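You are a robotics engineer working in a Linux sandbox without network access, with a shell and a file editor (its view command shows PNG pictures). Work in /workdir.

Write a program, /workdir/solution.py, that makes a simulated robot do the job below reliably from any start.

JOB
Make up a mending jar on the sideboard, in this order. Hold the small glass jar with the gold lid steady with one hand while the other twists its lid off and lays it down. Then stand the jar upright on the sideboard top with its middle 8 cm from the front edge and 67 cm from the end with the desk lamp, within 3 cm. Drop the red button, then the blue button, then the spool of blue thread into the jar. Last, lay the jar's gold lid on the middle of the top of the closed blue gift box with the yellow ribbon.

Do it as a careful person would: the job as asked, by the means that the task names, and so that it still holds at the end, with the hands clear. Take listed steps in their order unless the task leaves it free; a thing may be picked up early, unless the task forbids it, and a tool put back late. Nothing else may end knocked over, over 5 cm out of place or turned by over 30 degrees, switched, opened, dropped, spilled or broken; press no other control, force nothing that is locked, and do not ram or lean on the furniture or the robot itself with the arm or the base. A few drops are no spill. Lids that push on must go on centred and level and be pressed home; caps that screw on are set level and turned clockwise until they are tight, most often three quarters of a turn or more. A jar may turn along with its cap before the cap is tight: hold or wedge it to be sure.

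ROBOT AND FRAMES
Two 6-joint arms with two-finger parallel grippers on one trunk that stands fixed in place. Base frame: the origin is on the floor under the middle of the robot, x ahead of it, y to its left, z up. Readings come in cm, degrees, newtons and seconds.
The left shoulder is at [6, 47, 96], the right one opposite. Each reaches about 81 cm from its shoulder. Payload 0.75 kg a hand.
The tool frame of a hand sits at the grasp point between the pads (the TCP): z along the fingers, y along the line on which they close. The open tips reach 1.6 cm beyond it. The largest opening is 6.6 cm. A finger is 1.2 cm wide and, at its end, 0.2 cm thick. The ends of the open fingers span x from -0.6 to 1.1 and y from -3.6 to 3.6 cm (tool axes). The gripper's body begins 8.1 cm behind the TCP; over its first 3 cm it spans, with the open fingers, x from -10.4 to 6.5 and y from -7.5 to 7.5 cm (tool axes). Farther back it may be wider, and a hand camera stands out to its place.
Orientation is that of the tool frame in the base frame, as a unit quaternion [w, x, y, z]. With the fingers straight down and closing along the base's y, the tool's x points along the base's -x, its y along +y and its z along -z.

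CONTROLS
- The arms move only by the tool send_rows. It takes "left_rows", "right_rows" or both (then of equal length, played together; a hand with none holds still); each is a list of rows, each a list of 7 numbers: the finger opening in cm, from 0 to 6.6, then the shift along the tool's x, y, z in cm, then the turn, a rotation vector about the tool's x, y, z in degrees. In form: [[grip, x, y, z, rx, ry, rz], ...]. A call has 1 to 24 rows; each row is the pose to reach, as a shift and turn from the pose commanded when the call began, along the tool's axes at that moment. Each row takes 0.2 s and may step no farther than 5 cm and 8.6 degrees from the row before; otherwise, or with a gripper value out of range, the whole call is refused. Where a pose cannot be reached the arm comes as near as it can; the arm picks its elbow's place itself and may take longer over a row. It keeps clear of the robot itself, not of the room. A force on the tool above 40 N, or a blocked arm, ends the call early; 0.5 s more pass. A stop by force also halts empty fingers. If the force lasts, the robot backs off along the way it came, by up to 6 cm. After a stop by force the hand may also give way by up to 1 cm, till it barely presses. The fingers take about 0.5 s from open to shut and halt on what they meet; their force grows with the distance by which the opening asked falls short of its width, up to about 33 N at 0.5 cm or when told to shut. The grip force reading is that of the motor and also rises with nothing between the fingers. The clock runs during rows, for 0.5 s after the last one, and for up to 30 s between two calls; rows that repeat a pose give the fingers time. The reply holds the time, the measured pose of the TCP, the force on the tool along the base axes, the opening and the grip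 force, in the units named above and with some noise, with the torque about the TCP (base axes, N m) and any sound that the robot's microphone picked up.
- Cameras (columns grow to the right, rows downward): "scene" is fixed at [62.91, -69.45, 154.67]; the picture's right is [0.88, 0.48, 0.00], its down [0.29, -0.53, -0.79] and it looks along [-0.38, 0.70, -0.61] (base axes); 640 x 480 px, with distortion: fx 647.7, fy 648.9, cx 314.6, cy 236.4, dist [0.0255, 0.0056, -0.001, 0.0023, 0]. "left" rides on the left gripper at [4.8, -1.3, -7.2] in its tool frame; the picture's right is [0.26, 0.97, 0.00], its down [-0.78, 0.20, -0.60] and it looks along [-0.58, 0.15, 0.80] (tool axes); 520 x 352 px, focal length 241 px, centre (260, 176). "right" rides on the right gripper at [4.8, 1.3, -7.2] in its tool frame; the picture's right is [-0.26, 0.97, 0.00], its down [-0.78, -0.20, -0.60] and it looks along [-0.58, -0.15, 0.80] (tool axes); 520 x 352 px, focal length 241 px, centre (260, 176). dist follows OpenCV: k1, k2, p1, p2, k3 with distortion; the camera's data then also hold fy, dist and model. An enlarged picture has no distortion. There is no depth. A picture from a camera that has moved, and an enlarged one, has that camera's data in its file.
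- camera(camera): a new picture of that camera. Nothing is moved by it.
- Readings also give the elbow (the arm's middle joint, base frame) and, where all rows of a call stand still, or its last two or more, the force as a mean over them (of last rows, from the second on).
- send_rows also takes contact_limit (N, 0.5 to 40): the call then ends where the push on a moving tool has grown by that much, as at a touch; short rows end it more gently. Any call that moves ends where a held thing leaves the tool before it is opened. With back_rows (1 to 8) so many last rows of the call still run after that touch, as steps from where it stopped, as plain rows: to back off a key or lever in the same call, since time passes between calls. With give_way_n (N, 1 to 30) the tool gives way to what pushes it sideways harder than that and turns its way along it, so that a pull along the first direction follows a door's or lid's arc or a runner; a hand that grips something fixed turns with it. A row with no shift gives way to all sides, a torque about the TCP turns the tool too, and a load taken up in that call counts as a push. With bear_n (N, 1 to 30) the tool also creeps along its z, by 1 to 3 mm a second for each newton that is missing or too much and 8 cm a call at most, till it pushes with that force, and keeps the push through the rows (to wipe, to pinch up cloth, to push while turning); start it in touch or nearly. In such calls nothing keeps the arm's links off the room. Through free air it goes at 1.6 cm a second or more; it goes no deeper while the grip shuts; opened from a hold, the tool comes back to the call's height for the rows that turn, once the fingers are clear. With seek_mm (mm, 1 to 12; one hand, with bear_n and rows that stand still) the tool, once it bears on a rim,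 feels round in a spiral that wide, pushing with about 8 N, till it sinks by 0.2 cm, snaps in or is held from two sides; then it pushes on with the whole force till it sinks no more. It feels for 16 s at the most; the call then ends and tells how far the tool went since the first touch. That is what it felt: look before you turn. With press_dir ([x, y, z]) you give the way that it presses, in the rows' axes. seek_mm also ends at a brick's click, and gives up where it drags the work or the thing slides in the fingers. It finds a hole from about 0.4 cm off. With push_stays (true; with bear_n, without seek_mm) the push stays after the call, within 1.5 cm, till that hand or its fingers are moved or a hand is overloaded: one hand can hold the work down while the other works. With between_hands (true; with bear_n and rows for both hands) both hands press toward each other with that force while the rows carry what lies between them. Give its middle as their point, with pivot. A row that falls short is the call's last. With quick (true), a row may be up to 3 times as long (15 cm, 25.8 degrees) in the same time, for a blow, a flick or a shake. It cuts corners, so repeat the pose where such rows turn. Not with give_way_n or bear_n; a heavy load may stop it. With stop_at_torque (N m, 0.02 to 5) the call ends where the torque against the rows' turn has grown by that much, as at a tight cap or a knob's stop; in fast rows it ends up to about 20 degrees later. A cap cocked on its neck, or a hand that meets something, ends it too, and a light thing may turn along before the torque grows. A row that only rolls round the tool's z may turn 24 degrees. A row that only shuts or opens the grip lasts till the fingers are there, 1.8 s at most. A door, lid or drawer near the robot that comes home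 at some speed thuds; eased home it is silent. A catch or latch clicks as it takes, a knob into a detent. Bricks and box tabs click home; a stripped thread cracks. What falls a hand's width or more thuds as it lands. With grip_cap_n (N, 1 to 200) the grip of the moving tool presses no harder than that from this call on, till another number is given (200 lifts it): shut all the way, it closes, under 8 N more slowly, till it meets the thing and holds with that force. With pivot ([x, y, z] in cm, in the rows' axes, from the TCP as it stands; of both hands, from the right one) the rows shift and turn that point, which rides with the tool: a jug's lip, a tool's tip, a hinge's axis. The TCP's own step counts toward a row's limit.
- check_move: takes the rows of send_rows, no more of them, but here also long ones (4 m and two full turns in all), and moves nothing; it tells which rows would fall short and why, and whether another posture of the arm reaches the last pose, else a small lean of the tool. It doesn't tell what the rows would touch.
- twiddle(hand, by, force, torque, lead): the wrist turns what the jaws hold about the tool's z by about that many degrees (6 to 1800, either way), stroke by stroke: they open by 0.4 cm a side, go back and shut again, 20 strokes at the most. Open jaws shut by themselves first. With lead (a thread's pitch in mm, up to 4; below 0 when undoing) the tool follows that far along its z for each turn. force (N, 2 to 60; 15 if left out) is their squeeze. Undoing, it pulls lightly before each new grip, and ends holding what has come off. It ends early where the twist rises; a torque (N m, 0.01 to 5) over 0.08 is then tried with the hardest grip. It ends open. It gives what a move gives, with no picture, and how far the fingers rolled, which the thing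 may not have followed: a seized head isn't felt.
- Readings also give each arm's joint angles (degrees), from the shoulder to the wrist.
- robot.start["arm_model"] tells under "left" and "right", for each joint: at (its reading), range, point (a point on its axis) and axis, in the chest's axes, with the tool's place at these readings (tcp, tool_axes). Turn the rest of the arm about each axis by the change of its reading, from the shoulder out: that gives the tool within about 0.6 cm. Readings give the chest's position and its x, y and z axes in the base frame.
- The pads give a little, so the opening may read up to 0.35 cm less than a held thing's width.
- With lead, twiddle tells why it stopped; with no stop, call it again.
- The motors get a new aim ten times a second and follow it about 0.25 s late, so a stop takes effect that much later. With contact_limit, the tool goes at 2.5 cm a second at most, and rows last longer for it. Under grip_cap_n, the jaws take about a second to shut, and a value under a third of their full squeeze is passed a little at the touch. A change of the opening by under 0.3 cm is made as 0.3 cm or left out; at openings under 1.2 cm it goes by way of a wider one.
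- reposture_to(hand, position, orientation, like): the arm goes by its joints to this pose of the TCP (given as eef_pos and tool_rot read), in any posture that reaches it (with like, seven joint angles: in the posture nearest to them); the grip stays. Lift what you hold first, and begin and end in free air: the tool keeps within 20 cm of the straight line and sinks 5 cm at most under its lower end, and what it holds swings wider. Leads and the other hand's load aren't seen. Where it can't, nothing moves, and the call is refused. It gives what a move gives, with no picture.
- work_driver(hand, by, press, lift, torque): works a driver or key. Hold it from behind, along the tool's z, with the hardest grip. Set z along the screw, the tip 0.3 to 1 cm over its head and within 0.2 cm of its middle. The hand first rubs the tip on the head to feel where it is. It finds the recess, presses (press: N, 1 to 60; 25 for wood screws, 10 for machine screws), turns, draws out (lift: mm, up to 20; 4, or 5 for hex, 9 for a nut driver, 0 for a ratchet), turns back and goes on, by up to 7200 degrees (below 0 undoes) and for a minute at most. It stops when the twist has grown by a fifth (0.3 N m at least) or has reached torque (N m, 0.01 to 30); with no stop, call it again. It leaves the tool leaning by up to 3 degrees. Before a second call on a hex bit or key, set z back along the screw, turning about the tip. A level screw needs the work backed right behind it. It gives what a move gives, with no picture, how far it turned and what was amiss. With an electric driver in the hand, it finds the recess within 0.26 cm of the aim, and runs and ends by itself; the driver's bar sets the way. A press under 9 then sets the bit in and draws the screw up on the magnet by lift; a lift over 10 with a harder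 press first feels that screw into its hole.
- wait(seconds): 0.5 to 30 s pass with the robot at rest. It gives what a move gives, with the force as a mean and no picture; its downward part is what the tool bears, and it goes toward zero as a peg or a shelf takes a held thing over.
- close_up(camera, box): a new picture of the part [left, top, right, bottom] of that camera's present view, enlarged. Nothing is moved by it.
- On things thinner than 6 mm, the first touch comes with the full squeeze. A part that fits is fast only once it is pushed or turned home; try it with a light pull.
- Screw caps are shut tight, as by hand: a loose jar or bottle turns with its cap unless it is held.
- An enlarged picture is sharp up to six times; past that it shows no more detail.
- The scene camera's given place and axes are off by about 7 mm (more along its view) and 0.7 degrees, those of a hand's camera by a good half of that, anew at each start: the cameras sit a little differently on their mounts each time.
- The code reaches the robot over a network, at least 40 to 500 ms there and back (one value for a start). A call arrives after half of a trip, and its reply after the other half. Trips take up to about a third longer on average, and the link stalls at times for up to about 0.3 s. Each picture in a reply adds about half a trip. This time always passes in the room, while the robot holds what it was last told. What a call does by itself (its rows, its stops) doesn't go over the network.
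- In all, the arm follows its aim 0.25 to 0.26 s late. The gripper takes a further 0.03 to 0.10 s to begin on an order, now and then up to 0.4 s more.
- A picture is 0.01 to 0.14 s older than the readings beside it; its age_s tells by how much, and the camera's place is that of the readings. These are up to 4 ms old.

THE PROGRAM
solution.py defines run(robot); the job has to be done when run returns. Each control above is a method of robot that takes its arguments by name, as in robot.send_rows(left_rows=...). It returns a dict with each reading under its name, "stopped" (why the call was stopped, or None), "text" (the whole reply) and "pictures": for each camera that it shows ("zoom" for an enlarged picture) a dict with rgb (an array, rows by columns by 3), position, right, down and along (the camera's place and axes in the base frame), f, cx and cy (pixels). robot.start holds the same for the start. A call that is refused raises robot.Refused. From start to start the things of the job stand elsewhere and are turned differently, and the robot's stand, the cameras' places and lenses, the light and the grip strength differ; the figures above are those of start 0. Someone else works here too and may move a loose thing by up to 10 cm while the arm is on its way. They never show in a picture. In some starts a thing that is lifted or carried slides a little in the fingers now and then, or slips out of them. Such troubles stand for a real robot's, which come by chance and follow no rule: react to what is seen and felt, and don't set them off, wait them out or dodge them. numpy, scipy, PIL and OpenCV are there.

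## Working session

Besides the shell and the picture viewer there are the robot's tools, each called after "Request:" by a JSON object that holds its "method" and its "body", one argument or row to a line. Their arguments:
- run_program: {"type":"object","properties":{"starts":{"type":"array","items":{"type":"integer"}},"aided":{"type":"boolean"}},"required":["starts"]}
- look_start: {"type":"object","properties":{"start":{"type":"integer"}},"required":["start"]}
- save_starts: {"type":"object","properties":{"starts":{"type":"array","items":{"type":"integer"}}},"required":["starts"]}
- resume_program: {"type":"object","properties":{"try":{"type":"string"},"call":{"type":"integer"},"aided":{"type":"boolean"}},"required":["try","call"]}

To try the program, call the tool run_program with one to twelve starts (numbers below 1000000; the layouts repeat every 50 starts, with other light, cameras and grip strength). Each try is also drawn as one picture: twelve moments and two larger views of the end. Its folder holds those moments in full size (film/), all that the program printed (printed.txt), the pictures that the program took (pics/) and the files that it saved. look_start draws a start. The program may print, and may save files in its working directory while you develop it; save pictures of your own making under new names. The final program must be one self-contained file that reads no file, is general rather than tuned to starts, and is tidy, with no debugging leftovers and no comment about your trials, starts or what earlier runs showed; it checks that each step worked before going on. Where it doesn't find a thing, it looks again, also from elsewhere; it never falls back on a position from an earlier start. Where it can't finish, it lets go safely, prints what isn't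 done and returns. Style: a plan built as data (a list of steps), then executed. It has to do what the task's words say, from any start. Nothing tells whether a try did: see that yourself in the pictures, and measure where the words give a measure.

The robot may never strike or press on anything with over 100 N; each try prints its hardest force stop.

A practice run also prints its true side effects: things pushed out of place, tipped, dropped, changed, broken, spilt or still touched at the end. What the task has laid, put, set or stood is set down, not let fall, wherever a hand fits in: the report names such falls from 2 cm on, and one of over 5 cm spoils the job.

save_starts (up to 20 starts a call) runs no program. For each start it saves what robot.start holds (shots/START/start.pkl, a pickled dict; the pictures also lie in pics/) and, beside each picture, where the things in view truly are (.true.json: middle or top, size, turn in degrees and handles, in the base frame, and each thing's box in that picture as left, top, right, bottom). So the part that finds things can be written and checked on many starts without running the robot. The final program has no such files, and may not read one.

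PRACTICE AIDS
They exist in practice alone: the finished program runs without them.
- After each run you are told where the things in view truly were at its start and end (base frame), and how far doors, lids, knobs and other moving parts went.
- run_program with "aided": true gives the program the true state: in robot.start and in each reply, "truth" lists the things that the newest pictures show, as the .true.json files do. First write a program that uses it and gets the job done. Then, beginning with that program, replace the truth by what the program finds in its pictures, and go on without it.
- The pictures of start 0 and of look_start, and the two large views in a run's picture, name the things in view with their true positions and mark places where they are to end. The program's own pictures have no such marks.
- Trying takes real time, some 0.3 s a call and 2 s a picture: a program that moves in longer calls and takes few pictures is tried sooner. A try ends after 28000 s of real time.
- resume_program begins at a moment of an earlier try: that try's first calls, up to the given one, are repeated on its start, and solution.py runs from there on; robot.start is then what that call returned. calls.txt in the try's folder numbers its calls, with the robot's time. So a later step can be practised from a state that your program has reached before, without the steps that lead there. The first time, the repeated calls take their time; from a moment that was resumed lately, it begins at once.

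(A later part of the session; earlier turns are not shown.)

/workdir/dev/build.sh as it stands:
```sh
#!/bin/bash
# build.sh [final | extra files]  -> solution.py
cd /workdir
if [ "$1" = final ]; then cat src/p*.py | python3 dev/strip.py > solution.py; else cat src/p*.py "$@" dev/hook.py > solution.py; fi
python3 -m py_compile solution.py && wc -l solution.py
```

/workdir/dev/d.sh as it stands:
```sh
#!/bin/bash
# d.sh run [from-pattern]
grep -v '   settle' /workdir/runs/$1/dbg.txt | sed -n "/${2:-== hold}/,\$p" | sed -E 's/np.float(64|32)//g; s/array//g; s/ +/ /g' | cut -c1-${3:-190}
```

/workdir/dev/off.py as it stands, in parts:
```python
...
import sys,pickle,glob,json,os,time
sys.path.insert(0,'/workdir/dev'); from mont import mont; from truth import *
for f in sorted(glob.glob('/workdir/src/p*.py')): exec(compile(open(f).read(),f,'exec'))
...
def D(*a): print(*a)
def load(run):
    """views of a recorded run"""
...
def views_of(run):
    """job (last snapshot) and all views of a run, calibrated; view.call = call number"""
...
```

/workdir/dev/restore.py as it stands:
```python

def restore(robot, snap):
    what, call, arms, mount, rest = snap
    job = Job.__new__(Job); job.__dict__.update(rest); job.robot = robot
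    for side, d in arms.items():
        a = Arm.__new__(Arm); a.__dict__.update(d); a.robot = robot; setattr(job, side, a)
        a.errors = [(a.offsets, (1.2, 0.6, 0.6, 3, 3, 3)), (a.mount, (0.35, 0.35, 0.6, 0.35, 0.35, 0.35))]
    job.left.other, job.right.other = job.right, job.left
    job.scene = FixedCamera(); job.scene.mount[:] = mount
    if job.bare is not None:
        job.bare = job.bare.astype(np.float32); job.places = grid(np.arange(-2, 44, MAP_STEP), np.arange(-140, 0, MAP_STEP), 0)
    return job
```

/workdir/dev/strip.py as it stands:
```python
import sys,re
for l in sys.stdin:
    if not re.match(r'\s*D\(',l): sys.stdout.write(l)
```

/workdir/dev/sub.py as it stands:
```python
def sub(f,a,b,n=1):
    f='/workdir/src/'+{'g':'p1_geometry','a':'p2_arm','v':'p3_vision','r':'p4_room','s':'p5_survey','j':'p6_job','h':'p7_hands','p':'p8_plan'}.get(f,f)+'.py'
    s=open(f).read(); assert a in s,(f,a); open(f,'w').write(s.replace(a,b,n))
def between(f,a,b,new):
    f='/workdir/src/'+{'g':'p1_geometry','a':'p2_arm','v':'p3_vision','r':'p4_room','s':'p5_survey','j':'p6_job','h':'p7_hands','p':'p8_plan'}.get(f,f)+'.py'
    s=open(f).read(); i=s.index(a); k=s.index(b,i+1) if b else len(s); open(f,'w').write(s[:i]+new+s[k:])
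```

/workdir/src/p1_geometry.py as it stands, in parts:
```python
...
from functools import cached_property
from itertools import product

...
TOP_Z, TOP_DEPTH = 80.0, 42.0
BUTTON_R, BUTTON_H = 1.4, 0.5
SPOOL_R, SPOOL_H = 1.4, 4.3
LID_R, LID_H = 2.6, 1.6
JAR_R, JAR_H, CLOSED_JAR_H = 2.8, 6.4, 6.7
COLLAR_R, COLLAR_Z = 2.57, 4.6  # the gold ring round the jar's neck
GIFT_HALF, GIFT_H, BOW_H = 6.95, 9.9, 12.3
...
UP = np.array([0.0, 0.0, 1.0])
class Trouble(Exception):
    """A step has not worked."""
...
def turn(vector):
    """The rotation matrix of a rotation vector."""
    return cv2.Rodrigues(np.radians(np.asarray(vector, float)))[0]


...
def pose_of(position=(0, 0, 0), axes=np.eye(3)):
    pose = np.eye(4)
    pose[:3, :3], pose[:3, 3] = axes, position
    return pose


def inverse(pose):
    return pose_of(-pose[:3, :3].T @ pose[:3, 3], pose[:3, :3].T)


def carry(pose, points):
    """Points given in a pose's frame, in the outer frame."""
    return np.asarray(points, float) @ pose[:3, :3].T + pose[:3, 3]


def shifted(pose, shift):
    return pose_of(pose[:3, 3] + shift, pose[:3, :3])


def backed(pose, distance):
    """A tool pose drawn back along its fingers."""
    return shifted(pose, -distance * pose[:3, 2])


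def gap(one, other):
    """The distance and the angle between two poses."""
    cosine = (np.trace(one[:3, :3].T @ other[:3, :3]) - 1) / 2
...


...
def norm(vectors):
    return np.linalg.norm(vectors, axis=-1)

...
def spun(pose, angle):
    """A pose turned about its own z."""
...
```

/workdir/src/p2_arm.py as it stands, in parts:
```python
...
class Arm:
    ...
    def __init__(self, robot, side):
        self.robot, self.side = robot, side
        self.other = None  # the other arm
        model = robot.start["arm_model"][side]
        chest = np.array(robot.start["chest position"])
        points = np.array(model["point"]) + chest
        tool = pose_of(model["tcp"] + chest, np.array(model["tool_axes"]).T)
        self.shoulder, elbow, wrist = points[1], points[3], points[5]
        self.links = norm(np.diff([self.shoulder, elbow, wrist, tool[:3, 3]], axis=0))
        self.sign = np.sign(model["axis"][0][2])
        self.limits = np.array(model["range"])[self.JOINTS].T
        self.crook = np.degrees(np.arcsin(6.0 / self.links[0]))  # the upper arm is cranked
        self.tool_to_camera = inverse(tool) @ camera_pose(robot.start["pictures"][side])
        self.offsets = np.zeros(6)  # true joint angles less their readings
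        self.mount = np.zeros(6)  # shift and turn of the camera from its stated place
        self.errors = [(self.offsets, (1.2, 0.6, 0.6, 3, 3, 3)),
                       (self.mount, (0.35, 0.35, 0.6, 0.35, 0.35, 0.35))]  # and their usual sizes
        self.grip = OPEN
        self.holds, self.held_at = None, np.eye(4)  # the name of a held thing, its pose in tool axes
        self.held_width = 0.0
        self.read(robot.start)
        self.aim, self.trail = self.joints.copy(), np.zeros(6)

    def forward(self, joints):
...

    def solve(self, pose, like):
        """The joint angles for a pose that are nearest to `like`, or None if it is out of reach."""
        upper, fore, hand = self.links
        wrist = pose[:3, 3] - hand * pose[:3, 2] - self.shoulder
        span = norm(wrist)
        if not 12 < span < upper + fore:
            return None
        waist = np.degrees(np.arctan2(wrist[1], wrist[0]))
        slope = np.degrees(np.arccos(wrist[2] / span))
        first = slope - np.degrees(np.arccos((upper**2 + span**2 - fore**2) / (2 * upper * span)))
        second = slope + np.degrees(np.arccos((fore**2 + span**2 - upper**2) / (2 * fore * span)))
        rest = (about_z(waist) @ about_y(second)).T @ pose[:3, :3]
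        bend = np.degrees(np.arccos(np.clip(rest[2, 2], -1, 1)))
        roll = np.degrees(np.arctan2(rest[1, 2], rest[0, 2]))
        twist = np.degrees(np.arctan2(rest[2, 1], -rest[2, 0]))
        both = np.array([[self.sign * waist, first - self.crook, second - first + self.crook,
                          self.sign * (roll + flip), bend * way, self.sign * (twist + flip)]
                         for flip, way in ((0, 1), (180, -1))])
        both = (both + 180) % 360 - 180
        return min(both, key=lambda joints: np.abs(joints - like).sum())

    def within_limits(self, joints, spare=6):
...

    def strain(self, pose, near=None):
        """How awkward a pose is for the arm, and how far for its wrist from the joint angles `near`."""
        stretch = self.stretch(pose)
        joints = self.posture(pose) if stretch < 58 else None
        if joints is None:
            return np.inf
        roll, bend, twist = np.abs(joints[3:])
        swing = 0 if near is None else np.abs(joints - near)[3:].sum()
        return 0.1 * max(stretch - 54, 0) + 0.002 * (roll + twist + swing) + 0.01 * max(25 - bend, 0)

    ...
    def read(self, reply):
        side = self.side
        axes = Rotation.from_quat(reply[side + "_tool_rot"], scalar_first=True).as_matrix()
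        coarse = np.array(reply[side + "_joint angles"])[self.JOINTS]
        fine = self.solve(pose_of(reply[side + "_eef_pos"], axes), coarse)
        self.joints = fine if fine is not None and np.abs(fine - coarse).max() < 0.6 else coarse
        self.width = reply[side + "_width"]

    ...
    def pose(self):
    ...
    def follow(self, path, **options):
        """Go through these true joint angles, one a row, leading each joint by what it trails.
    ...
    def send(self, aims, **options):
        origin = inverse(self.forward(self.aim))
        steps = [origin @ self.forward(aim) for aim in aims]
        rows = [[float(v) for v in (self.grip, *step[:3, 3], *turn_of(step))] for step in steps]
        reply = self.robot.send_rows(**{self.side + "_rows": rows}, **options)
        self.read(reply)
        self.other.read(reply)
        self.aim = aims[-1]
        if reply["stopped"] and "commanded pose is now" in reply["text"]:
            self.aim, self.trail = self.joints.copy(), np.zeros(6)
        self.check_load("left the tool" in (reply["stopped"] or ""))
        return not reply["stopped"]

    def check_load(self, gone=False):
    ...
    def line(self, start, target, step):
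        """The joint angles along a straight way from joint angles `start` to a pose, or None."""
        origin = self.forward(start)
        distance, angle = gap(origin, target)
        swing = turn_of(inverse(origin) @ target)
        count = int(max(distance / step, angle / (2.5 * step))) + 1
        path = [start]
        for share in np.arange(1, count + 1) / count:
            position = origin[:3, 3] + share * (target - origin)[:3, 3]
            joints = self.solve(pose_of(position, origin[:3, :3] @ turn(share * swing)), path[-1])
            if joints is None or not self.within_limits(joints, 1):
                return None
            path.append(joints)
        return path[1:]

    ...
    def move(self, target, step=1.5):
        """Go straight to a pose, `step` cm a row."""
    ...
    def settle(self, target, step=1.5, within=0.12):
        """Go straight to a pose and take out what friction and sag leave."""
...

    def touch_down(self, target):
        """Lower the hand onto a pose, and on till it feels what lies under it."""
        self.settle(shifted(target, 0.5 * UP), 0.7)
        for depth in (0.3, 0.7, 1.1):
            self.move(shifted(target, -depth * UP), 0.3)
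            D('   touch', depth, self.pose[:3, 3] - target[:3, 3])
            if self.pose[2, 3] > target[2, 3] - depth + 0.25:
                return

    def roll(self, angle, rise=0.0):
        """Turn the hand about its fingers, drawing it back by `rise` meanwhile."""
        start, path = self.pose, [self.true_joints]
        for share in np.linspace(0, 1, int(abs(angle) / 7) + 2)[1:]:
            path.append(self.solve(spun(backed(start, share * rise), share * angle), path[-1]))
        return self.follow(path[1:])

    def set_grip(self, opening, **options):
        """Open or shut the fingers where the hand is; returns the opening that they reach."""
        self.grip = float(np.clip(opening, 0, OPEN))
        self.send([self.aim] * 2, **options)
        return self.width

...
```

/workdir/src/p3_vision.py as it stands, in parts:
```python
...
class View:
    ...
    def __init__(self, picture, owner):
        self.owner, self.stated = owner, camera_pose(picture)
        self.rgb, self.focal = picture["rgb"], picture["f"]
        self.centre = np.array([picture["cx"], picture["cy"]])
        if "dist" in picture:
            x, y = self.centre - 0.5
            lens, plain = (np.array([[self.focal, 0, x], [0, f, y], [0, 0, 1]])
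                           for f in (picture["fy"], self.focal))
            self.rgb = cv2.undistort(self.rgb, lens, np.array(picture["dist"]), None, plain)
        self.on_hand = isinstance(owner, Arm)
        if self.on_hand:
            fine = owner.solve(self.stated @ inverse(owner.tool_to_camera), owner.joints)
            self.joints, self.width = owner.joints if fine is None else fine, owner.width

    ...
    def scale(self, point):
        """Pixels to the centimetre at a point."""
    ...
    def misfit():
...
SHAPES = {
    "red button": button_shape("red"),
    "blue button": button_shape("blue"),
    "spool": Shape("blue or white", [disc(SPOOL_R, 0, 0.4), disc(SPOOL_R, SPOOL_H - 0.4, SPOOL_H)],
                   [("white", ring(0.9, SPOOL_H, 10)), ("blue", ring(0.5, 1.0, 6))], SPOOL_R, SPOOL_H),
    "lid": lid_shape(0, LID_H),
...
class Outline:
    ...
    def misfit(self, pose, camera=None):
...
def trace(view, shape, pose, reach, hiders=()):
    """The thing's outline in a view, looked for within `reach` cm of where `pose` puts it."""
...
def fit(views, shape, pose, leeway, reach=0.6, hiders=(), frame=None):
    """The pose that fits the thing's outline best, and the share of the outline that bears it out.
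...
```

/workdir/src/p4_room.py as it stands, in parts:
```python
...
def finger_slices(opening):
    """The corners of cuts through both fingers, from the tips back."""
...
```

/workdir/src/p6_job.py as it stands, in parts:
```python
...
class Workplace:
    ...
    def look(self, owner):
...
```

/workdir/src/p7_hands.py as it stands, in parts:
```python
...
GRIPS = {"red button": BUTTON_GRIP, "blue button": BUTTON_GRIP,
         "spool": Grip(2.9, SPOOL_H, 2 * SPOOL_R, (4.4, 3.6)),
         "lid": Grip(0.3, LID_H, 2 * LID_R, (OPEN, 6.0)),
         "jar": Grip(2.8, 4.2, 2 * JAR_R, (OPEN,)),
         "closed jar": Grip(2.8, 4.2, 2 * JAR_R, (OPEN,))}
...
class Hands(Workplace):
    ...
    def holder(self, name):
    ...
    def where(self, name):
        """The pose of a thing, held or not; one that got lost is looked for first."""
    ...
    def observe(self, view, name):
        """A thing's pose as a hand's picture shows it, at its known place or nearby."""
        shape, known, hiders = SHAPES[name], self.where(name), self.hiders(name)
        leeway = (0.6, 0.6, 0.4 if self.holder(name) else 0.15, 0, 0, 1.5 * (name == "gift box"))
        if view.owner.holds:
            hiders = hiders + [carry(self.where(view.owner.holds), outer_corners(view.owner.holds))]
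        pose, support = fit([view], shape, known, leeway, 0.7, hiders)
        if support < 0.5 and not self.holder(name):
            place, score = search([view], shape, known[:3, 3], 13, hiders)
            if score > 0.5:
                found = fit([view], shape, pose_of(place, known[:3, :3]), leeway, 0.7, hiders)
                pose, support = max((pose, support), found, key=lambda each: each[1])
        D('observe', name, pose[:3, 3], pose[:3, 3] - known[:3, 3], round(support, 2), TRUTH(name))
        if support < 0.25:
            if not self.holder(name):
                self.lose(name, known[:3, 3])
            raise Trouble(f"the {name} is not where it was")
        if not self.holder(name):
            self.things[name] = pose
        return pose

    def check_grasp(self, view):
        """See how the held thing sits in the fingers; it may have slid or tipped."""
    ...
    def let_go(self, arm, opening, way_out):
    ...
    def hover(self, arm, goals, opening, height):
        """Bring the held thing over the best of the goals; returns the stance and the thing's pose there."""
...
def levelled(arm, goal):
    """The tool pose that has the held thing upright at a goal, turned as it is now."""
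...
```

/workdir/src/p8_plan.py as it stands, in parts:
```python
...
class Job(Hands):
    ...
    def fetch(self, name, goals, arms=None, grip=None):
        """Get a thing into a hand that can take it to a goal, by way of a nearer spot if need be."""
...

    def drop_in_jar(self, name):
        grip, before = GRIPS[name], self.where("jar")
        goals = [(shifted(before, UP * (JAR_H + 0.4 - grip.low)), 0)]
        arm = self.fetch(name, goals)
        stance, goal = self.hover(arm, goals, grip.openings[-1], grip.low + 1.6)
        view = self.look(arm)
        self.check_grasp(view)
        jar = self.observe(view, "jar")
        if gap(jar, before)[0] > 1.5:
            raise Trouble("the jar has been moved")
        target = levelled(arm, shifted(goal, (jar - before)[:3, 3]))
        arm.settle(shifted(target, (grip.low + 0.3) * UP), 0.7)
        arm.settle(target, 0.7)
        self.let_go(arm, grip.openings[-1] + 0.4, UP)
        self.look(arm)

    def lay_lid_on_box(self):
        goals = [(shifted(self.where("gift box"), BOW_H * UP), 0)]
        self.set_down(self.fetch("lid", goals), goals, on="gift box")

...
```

Request:
{"method": "run_program", "body": {
  "starts": [4],
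  "aided": true
}}

```text
start 4: the program ran to its end; ended at 351 s after 224 calls; force stops 0; side effects: jar small/cap is still touched; picture: runs/016_start4/film.png
truly, at the start (base frame, cm): small honey jar middle [45.0, 13.0, 95.5], turned -90.0 degrees; sideboard top top [49.8, -4.0, 80.0], turned -90.0 degrees; coat button middle [31.3, 3.2, 80.2], turned -173.0 degrees; jar small top [45.0, 13.0, 92.7], turned -90.0 degrees; coat button middle [39.9, -15.9, 80.2], turned 98.0 degrees; thread spool middle [33.3, -11.3, 82.1], turned 11.0 degrees; small honey jar lid middle [45.0, 13.0, 98.2], turned -90.0 degrees; gift box lid middle [45.0, 13.0, 89.7], turned -90.0 degrees; fifty pence till key middle [41.0, -46.4, 93.4], slid to -0.0 (shut 0.0, open 0.4); one pound fifty till key middle [41.0, -52.0, 93.4], slid to -0.0 (shut 0.0, open 0.4); twenty pence till key middle [41.0, -40.8, 93.4], slid to -0.0 (shut 0.0, open 0.4); clear till key middle [41.0, -57.6, 93.4], slid to -0.0 (shut 0.0, open 0.4); cash till key middle [41.0, -63.2, 93.4], slid to -0.0 (shut 0.0, open 0.4); shop till middle [48.0, -52.0, 90.2], turned -90.0 degrees; till drawer middle [42.6, -52.0, 83.2], slid to 0.0 (shut 0.0, open 15.0); gift box middle [45.0, 13.0, 84.8], turned -90.0 degrees
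truly, at the end (base frame, cm): small honey jar middle [36.7, -0.9, 83.2], turned -93.0 degrees; sideboard top top [49.8, -4.0, 80.0], turned -90.0 degrees; coat button middle [36.9, -1.1, 80.6], turned 172.0 degrees; jar small top [36.7, -0.9, 80.4], turned -93.0 degrees; coat button middle [37.6, -1.4, 81.1], turned 115.0 degrees; thread spool middle [36.7, -0.9, 83.5], turned 13.0 degrees; small honey jar lid middle [50.3, -12.2, 110.3], turned 99.0 degrees; gift box lid middle [45.0, 13.0, 89.7], turned -90.0 degrees; cash box lid middle [57.8, -13.0, 87.6], turned to -0.0 degrees (shut 0.0, open 105.0); shop till plug middle [69.8, -25.0, 100.0], turned -90.0 degrees; cash box key middle [48.9, -13.1, 83.6], turned to 0.0 degrees (shut 0.0, open 90.0); cash box middle [58.0, -13.0, 82.6], turned -90.0 degrees; coin middle [36.0, -16.0, 80.1], turned -90.0 degrees; twenty pence till key middle [41.0, -40.8, 93.4], slid to -0.0 (shut 0.0, open 0.4); coin middle [34.0, -20.0, 80.1], turned -90.0 degrees; coin middle [36.0, -24.0, 80.1], turned -90.0 degrees
truly, parts that move: fifty pence till key slides from 0 (shut) to 4 (open) mm: -0 at the start, -0 to -0 on the way, -0 at the end; one pound fifty till key slides from 0 (shut) to 4 (open) mm: -0 at the start, -0 to -0 on the way, -0 at the end; twenty pence till key slides from 0 (shut) to 4 (open) mm: -0 at the start, -0 to -0 on the way, -0 at the end; clear till key slides from 0 (shut) to 4 (open) mm: -0 at the start, -0 to -0 on the way, -0 at the end; cash till key slides from 0 (shut) to 4 (open) mm: -0 at the start, -0 to -0 on the way, -0 at the end; till drawer slides from 0 (shut) to 150 (open) mm: 0 at the start, 0 to 0 on the way, 0 at the end; cash box key turns from 0 (shut) to 90 (open) degrees: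 0 at the start, 0 to 0 on the way, 0 at the end; cash box lid turns from 0 (shut) to 105 (open) degrees: -0 at the start, -0 to -0 on the way, -0 at the end
drop the blue button into the jar: the blue button has been moved
lay the lid on the gift box: the right hand cannot reach where it has to go
lay the lid on the gift box: the right hand cannot reach where it has to go
lay the lid on the gift box: the right hand cannot reach where it has to go
lay the lid on the gift box: the right hand cannot reach where it has to go
Not done: lay the lid on the gift box; draw the hands clear
```

```bash
cd /workdir; dev/d.sh 016_start4 '== stand' 170| head -90
```

```text
== stand the jar on its spot 90
pick jar ('right', ([ 40.01, -11.82, 95.54]), (26.0), 6.6, (1.0), (0.2), ([-0.34, -0.27, 0.9 ]))
travel right [ 37.6 -13.68 101.85] 13 -0.1 1.5 [49. 4. 97. -6. 54. 6.]
observe jar [ 39.57 -11.65 90.82] [-0.71 0.24 -0.09] 0.85 [([40.2, -11.2], 90.8, 3)]
observe jar [ 39.62 -11.61 90.62] [-0.66 0.28 -0.26] 0.8 [([40.2, -11.2], 90.8, 3)]
width 5.5 [0.04 0.08 0.03]
travel left [ 16.3 32.26 114. ] 40 -0.8 0.1 [ 55. -31. 103. 0. 108. 0.]
grasp jar [ 0.16 -0.06 0.04] 1.1 0.58 [ 39.75 -11.62 90.44] [([40.3, -11.2], 90.7, 3)]
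release jar (([36.01, -1.26, 84.68]), (3.2), (0.08), ([-0.21, -0.36, 0.91]))
travel right [36.01 -1.26 86.68] 1 0.2 1.2 [56. 29. 89. 2. 37. -6.]
grasp jar [ 0.07 0.01 -0.09] 0.2 0.67 [36.07 -1.2 82.09] [([36.7, -0.9], 82.3, 1)]
 touch 0.3 [-0.05 -0.01 -0.01]
observe jar [35.94 -1.22 79.86] [-0.02 0.15 -0.14] 0.98 [([36.7, -0.9], 80.0, 0)]
== drop the red button into the jar 119
pick red button ('left', ([30.6 , 3.1 , 81.72]), (16.0), 4.4, (2.8), (1.51), ([-0.24, 0.14, 0.96]))
travel right [ 16.3 -32.26 114. ] 1 0.4 2.1 [ 55. -31. 103. 0. 108. 0.]
travel left [28.93 4.06 88.44] 1 2.5 4.2 [ 66. 23. 94. -12. 51. 42.]
observe red button [30.74 3.04 79.78] [ 0.15 -0.06 -0.22] 1.0 [([31.3, 3.2], 80.0, 0), ([39.9, -15.9], 80.0, 0)]
observe red button [30.81 3. 79.67] [ 0.08 -0.04 -0.11] 0.93 [([31.3, 3.2], 80.0, 0), ([39.9, -15.9], 80.0, 0)]
 touch 0.3 [ 0.15 -0.11 0.3 ]
width 2.65 [ 0.56 -0.28 0.31]
grasp red button [ 0. 0.01 -0.15] 0.0 0.72 [30.55 3.24 81.49] [([31.1, 3.4], 81.7, 1), ([39.9, -15.9], 80.0, 0)]
release red button (([36.11, -1.39, 88.54]), (0.6), (0.13), ([-0.2 , 0.2 , 0.96]))
travel left [36.11 -1.39 90.14] 9 -0.2 0.7 [59. 36. 68. -4. 60. 16.]
grasp red button [-0.03 0.01 0.09] 0.0 0.72 [35.85 -1.27 88.16] [([36.5, -1.1], 88.5, 0), ([39.9, -15.9], 80.0, 0)]
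observe jar [35.99 -1.03 79.94] [0.05 0.19 0.08] 0.78 [([36.7, -0.9], 80.0, 0)]
== drop the blue button into the jar 149
pick blue button ('right', ([ 39.06, -15.99, 81.65]), (8.0), 4.4, (2.3), (1.27), ([-0.1 , -0.1 , 0.99]))
travel left [ 16.3 32.26 114. ] 1 2.5 4.2 [ 55. -31. 103. 0. 108. 0.]
travel right [ 38.37 -16.68 88.58] 1 1.5 3.2 [ 43. 18. 100. 0. 54. -2.]
observe blue button [ 43.83 -19.96 79.66] [ 4.89 -3.85 -0.34] 1.0 [([36.9, -1.1], 80.4, 0), ([44.8, -19.6], 80.0, 0)]
TROUBLE the blue button has been moved 155
== drop the blue button into the jar 155
pick blue button ('right', ([ 43.84, -19.95, 81.38]), (16.0), 4.4, (0.8), (1.36), ([-0.19, -0.19, 0.96]))
travel right [ 42.48 -21.32 88.11] 1 1.1 2.8 [ 34. 16. 107. 5. 42. -14.]
observe blue button [ 43.92 -19.9 79.47] [ 0.08 0.06 -0.19] 1.0 [([36.9, -1.1], 80.4, 0), ([44.8, -19.6], 80.0, 0)]
observe blue button [ 43.84 -19.97 79.51] [-0.07 -0.08 0.03] 0.86 [([36.9, -1.1], 80.4, 0), ([44.8, -19.6], 80.0, 0)]
 touch 0.3 [-0.1 -0.06 0.22]
width 2.65 [-0.13 0.38 0.25]
grasp blue button [ 0.16 0.01 -0.21] 0.0 0.7 [ 43.84 -20.1 81.61] [([36.9, -1.1], 80.4, 0), ([44.9, -19.7], 81.9, 1)]
release blue button (([36.05, -0.93, 88.52]), (0.5), (0.07), ([-0.14, -0.24, 0.96]))
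travel right [36.05 -0.93 90.12] 7 -0.1 0.0 [56. 32. 76. 1. 57. -4.]
grasp blue button [-0.06 -0.02 0.18] 0.0 0.42 [35.97 -1.01 88.14] [([36.9, -1.1], 80.4, 0), ([36.6, -0.8], 88.5, 1)]
observe jar [35.95 -1.17 79.85] [-0.04 -0.15 -0.09] 0.8 [([36.7, -0.9], 80.0, 0)]
== drop the spool into the jar 179
pick spool ('right', ([ 32.52, -11.25, 84.55]), (8.0), 4.4, (5.0), (1.29), ([-0.07, -0.12, 0.99]))
travel right [ 32.04 -12.09 91.48] 1 2.5 4.2 [53. 15. 99. 1. 58. -8.]
observe spool [ 32.45 -11.46 79.8 ] [ 0.03 -0.03 -0.2 ] 0.98 [([33.3, -11.3], 80.0, 0)]
observe spool [ 32.44 -11.44 79.68] [-0.01 0.01 -0.12] 0.94 [([33.3, -11.3], 80.0, 0)]
width 2.48 [0.01 0.14 0.06]
grasp spool [ 0.1 0.01 -0.09] 1.0 0.62 [ 32.33 -11.55 81.41] [([33.2, -11.4], 81.6, 0)]
release spool (([36.2 , -0.77, 88.23]), (0.4), (0.07), ([-0.06, -0.11, 0.99]))
travel right [36.2 -0.77 92.73] 8 -0.3 0.6 [57. 38. 59. 1. 76. -4.]
grasp spool [ 0.01 0. -0.02] 0.2 0.52 [35.77 -1.12 88.43] [([36.4, -0.9], 88.7, 1)]
observe jar [35.94 -1.14 79.86] [-0. 0.04 0.01] 0.73 [([36.7, -0.9], 80.0, 0)]
== lay the lid on the gift box 202
pick lid ('right', ([ 41.34, -24.25, 81.55]), (48.0), 6.6, (1.9), (1.1), ([-0.74, -0. , 0.67]))
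travel right [ 36.14 -24.25 86.24] 2 0.7 2.4 [ 56. 9. 137. 92. -38. -48.]
observe lid [ 41.62 -24.48 79.7 ] [ 0.09 -0.24 0.09] 0.97 [([42.8, -24.1], 80.0, 0)]
observe lid [ 41.64 -24.49 79.69] [ 0.01 -0.01 -0.01] 0.9 [([42.8, -24.1], 80.0, 0)]
width 5.03 [-0.12 -0.13 -0.05]
grasp lid [-0.07 -0.01 -0. ] 0.3 0.72 [ 41.66 -24.49 81.69] [([42.7, -24.0], 81.9, 1)]
release lid (([44.29, 12.45, 94.18]), (1.8), (0.71), ([-0.38, -0.63, 0.68]))
travel right [44.29 12.45 96.18] 4 0.0 0.8 [57. 47. 47. 3. 39. -4.]
TROUBLE the right hand cannot reach where it has to go 218
== lay the lid on the gift box 218
release lid (([44.29, 12.45, 94.18]), (1.8), (0.89), ([-0.38, -0.63, 0.68]))
travel right [44.29 12.45 96.18] 1 0.2 1.2 [57. 47. 47. 3. 39. -4.]
TROUBLE the right hand cannot reach where it has to go 220
== lay the lid on the gift box 220
release lid (([44.29, 12.45, 94.18]), (1.8), (0.93), ([-0.38, -0.63, 0.68]))
travel right [44.29 12.45 96.18] 1 0.2 1.2 [57. 47. 47. 3. 39. -4.]
TROUBLE the right hand cannot reach where it has to go 222
== lay the lid on the gift box 222
release lid (([44.29, 12.45, 94.18]), (1.8), (0.93), ([-0.38, -0.63, 0.68]))
travel right [44.29 12.45 96.18] 1 0.2 1.2 [57. 47. 47. 3. 39. -4.]
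TROUBLE the right hand cannot reach where it has to go 224
cpu 18 calls 224
```

```bash
cd /workdir; python3 - <<'E'
import pickle,numpy as np
st,log=pickle.load(open('runs/016_start4/rec.pkl','rb'))
for i in list(range(202,206))+list(range(213,222)):
    n,kw,r=log[i]
    if n=='send_rows':
        print(i+1,len(kw.get('right_rows',[])),r['time_s'],r['right_eef_pos'],r['right_joint angles'],r['stopped'],[l for l in r['text'].split('\n') if ':' not in l or 'reach' in l or 'short' in l])
E
grep -n -A8 'travel right \[44.29' runs/016_start4/dbg.txt | head -12
```

```text
203 24 321.4 [37.39, -21.19, 90.13] [56.6, 6.1, 0.0, 132.8, 93.1, -37.0, -49.4] None []
204 3 322.7 [36.51, -24.85, 87.94] [56.7, 7.7, 0.0, 137.2, 92.5, -42.0, -44.7] None []
205 1 323.6 [36.44, -24.51, 87.25] [57.1, 9.2, 0.0, 137.0, 91.2, -42.0, -44.4] None []
214 3 333.4 [41.79, -24.48, 84.69] [48.5, 17.8, 0.0, 130.8, 79.9, -37.2, -39.2] None []
217 23 338.3 [44.24, 4.19, 97.69] [53.6, 27.5, 0.0, 89.1, 60.9, -1.2, -41.6] None ["right hand out of reach, approached as far as the arm can: row 13 (row 13: the arm can't take that pose from this posture; short by 0.7 cm and 1.0 degrees)"]
218 9 341.1 [49.95, -7.59, 100.8] [57.2, 29.2, 0.0, 79.3, 110.2, -56.4, -82.2] None []
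219 24 344.4 [42.46, -22.23, 102.89] [57.6, 29.3, 0.0, 81.2, 114.9, -104.4, -47.7] None ['right hand out of reach, approached as far as the arm can: row 13 (row 13: joint 5 at its end (1 is at the shoulder); short by 1.2 cm and 5.0 degrees)']
220 12 345.4 [42.36, -22.36, 102.69] [57.6, 29.3, 0.0, 81.7, 115.0, -104.5, -47.1] None ['right hand out of reach, approached as far as the arm can: row 1 (row 1: joint 5 at its end (1 is at the shoulder); short by 1.1 cm and 5.0 degrees)']
221 24 346.3 [42.28, -22.48, 102.53] [57.6, 29.3, 0.0, 82.2, 115.0, -104.5, -46.2] None ['right hand out of reach, approached as far as the arm can: row 1 (row 1: joint 5 at its end (1 is at the shoulder); short by 0.5 cm and 2.0 degrees)']
222 18 347.2 [42.15, -22.67, 102.27] [57.6, 29.3, 0.0, 82.9, 115.0, -104.5, -45.9] None ['right hand out of reach, approached as far as the arm can: row 1 (row 1: joint 5 at its end (1 is at the shoulder); short by 1.0 cm and 4.0 degrees)']
168:travel right [44.29 12.45 96.18] 4 0.0 0.8 [57. 47. 47.  3. 39. -4.]
169-   settle 0 [  6.27 -19.53   3.81] 62.0
170-TROUBLE the right hand cannot reach where it has to go 218
171-== lay the lid on the gift box 218
172-release lid (array([44.29, 12.45, 94.18]), np.float64(1.8), np.float64(0.89), array([-0.38, -0.63,  0.68]))
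173:travel right [44.29 12.45 96.18] 1 0.2 1.2 [57. 47. 47.  3. 39. -4.]
174-TROUBLE the right hand cannot reach where it has to go 220
175-== lay the lid on the gift box 220
176-release lid (array([44.29, 12.45, 94.18]), np.float64(1.8), np.float64(0.93), array([-0.38, -0.63,  0.68]))
177:travel right [44.29 12.45 96.18] 1 0.2 1.2 [57. 47. 47.  3. 39. -4.]
178-TROUBLE the right hand cannot reach where it has to go 222
179-== lay the lid on the gift box 222
```

```bash
cd /workdir; python3 - <<'E'
import sys; sys.path.insert(0,'/workdir/dev')
from sub import *
sub('a','''        self.crook =''','''        self.limits[0, 4] = 8  # a straight wrist cannot be steered, so it always bends one way
        self.crook =''')
sub('a','''    def solve(self, pose, like):
        """The joint angles for a pose that are nearest to `like`, or None if it is out of reach."""''','''    def solve(self, pose):
        """The joint angles for a pose, or None if it is too far or too near."""''')
between('a','        both = np.array([[self.sign','    def strain(','''        return np.array([self.sign * waist, first - self.crook, second - first + self.crook,
                         self.sign * roll, bend, self.sign * twist])

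    def posture(self, pose, spare=8):
        """The joint angles for a pose, or None if one of them is not well within its limits."""
        joints = self.solve(pose)
        if joints is not None and np.all((joints > self.limits[0] + spare) & (joints < self.limits[1] - spare)):
            return joints
        return None

''')
sub('a','0.01 * max(25 - bend, 0)','0.02 * max(30 - bend, 0)')
sub('a','axes), coarse)','axes))')
sub('a','''        if reply["stopped"] and "commanded pose is now" in reply["text"]:
            self.aim, self.trail = self.joints.copy(), np.zeros(6)
        self.check_load("left the tool" in (reply["stopped"] or ""))
        return not reply["stopped"]
''','''        astray = "out of reach" in reply["text"] or gap(self.forward(self.aim), self.forward(self.joints))[0] > 5
        if astray or "commanded pose is now" in reply["text"]:
            self.aim, self.trail = self.joints.copy(), np.zeros(6)
        self.check_load("left the tool" in (reply["stopped"] or ""))
        return not (astray or reply["stopped"])
''')
sub('a','''            joints = self.solve(pose_of(position, origin[:3, :3] @ turn(share * swing)), path[-1])
            if joints is None or not self.within_limits(joints, 1):
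''','''            joints = self.posture(pose_of(position, origin[:3, :3] @ turn(share * swing)), 1)
            if joints is None or np.abs(joints - path[-1]).max() > 30:
''')
between('a','    def touch_down(','    def set_grip(','''    def touch_down(self, target):
        """Lower the hand onto a pose, on till it feels what lies under it, and ease the push."""
        self.settle(shifted(target, 0.5 * UP), 0.7)
        for depth in (0.35, 0.75, 1.15):
            below = shifted(target, -depth * UP)
            self.move(below, 0.3)
            D('   touch', depth, self.pose[:3, 3] - target[:3, 3])
            if self.pose[2, 3] > below[2, 3] + 0.25:
                self.send([self.aim + 0.7 * (self.true_joints - self.solve(below))])
                return

    def roll(self, angle, rise):
        """Turn the hand about its fingers, drawing it back by `rise` meanwhile."""
        start, shares = self.pose, np.linspace(0, 1, int(abs(angle) / 7) + 2)[1:]
        path = [self.posture(spun(backed(start, share * rise), share * angle), 1) for share in shares]
        return self.follow(list(takewhile(lambda joints: joints is not None, path)))

''')
sub('g','import product','import product, takewhile')
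sub('v','owner.solve(self.stated @ inverse(owner.tool_to_camera), owner.joints)','owner.solve(self.stated @ inverse(owner.tool_to_camera))')
sub('v','''            self.joints, self.width = owner.joints if fine is None else fine, owner.width''','''            self.joints, self.width = owner.joints if fine is None else fine, owner.width''')
between('p','    def drop_in_jar(','    def lay_lid_on_box','''    def drop_in_jar(self, name):
        grip, before = GRIPS[name], self.where("jar")
        goals = [(shifted(before, UP * (JAR_H + 1.6 - grip.low)), 0)]
        arm = self.fetch(name, goals)
        self.hover(arm, goals, grip.openings[-1], grip.low)
        view = self.look(arm)
        self.check_grasp(view)
        jar = self.observe(view, "jar")
        if gap(jar, before)[0] > 1.5:
            raise Trouble("the jar has been moved")
        target = levelled(arm, shifted(jar, UP * JAR_H))
        tips = carry(target, finger_slices(arm.width)[:, 0])[..., 2].min()
        arm.settle(shifted(target, 0.8 * UP), 0.7)
        arm.settle(shifted(target, UP * (jar[2, 3] + JAR_H + 0.4 - tips)), 0.7)
        self.let_go(arm, grip.openings[-1] + 0.4, UP)
        self.look(arm)

''')
E
cat > dev/t12.py <<'E'
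exec(open('/workdir/dev/off.py').read())
# apparent radius of things with z fixed at the top, from near views
import re
for run in sys.argv[1:]:
    job,views=views_of(run)
    snaps=pickle.load(open(f'/workdir/runs/{run}/snaps.pkl','rb'))
    for k,(what,call,arms,m,rest) in enumerate(snaps[:-1]):
        for n in ('red button','blue button','spool','lid','jar'):
            if n not in rest['things']: continue
            p0=rest['things'][n].copy();p0[2,3]=80
            for v in views:
                if not(call<v.call<=snaps[k+1][1]) or not v.on_hand or v.width<3.4 and n!='jar': continue
                d=norm(v.pose[:3,3]-p0[:3,3])
                if d>20: continue
                p,sup=fit([v],SHAPES[n],p0,(.5,.5,0,0,0,0),.6)
                if sup<.5: continue
                p2,sup2=fit([v],SHAPES[n],p,(.5,.5,1,0,0,0),.3)
                o=trace(v,SHAPES[n],p,.1)
                print(n,v.call,v.owner.side,'d %.1f sup %.2f dz %.2f misfit px %.2f cm %.3f'%(d,sup,p2[2,3]-80,np.median(o.misfit(p)),np.median(o.misfit(p))/v.scale(p[:3,3])))
E
python3 dev/t12.py 016_start4
```

```text
blue button 90 right d 19.8 sup 0.68 dz -0.68 misfit px 0.64 cm 0.052
red button 110 right d 14.8 sup 0.80 dz -0.21 misfit px 0.39 cm 0.024
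red button 119 right d 19.3 sup 1.00 dz -0.26 misfit px 0.39 cm 0.031
red button 124 left d 16.9 sup 1.00 dz -0.39 misfit px 0.53 cm 0.037
red button 128 left d 12.3 sup 0.79 dz -0.35 misfit px 0.71 cm 0.036
jar 141 left d 17.6 sup 0.78 dz -0.05 misfit px 0.07 cm 0.005
lid 154 right d 17.1 sup 0.72 dz -0.31 misfit px 0.82 cm 0.058
blue button 158 right d 16.2 sup 0.72 dz -0.66 misfit px 0.94 cm 0.063
jar 172 right d 16.8 sup 0.83 dz -0.16 misfit px 0.43 cm 0.030
spool 182 right d 19.3 sup 0.98 dz -0.25 misfit px 0.41 cm 0.032
spool 185 right d 14.3 sup 0.68 dz -0.33 misfit px 0.79 cm 0.046
jar 195 right d 20.0 sup 0.73 dz -0.14 misfit px 0.16 cm 0.013
```

```bash
cd /workdir; python3 - <<'E'
import sys; sys.path.insert(0,'/workdir/dev')
from sub import *
sub('g','BUTTON_R, BUTTON_H = 1.4, 0.5','BUTTON_R, BUTTON_H = 1.36, 0.5')
sub('g','SPOOL_R, SPOOL_H = 1.4, 4.3','SPOOL_R, SPOOL_H = 1.37, 4.3')
sub('g','LID_R, LID_H = 2.6, 1.6','LID_R, LID_H = 2.57, 1.6')
sub('g','COLLAR_R, COLLAR_Z = 2.57, 4.6','COLLAR_R, COLLAR_Z = 2.55, 4.6')
sub('h','0.4 if self.holder(name) else 0.15','0.4 if self.holder(name) else 0.2 * (known[2, 3] > TOP_Z + 1)')
E
dev/build.sh
```

```text
1588 solution.py
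```

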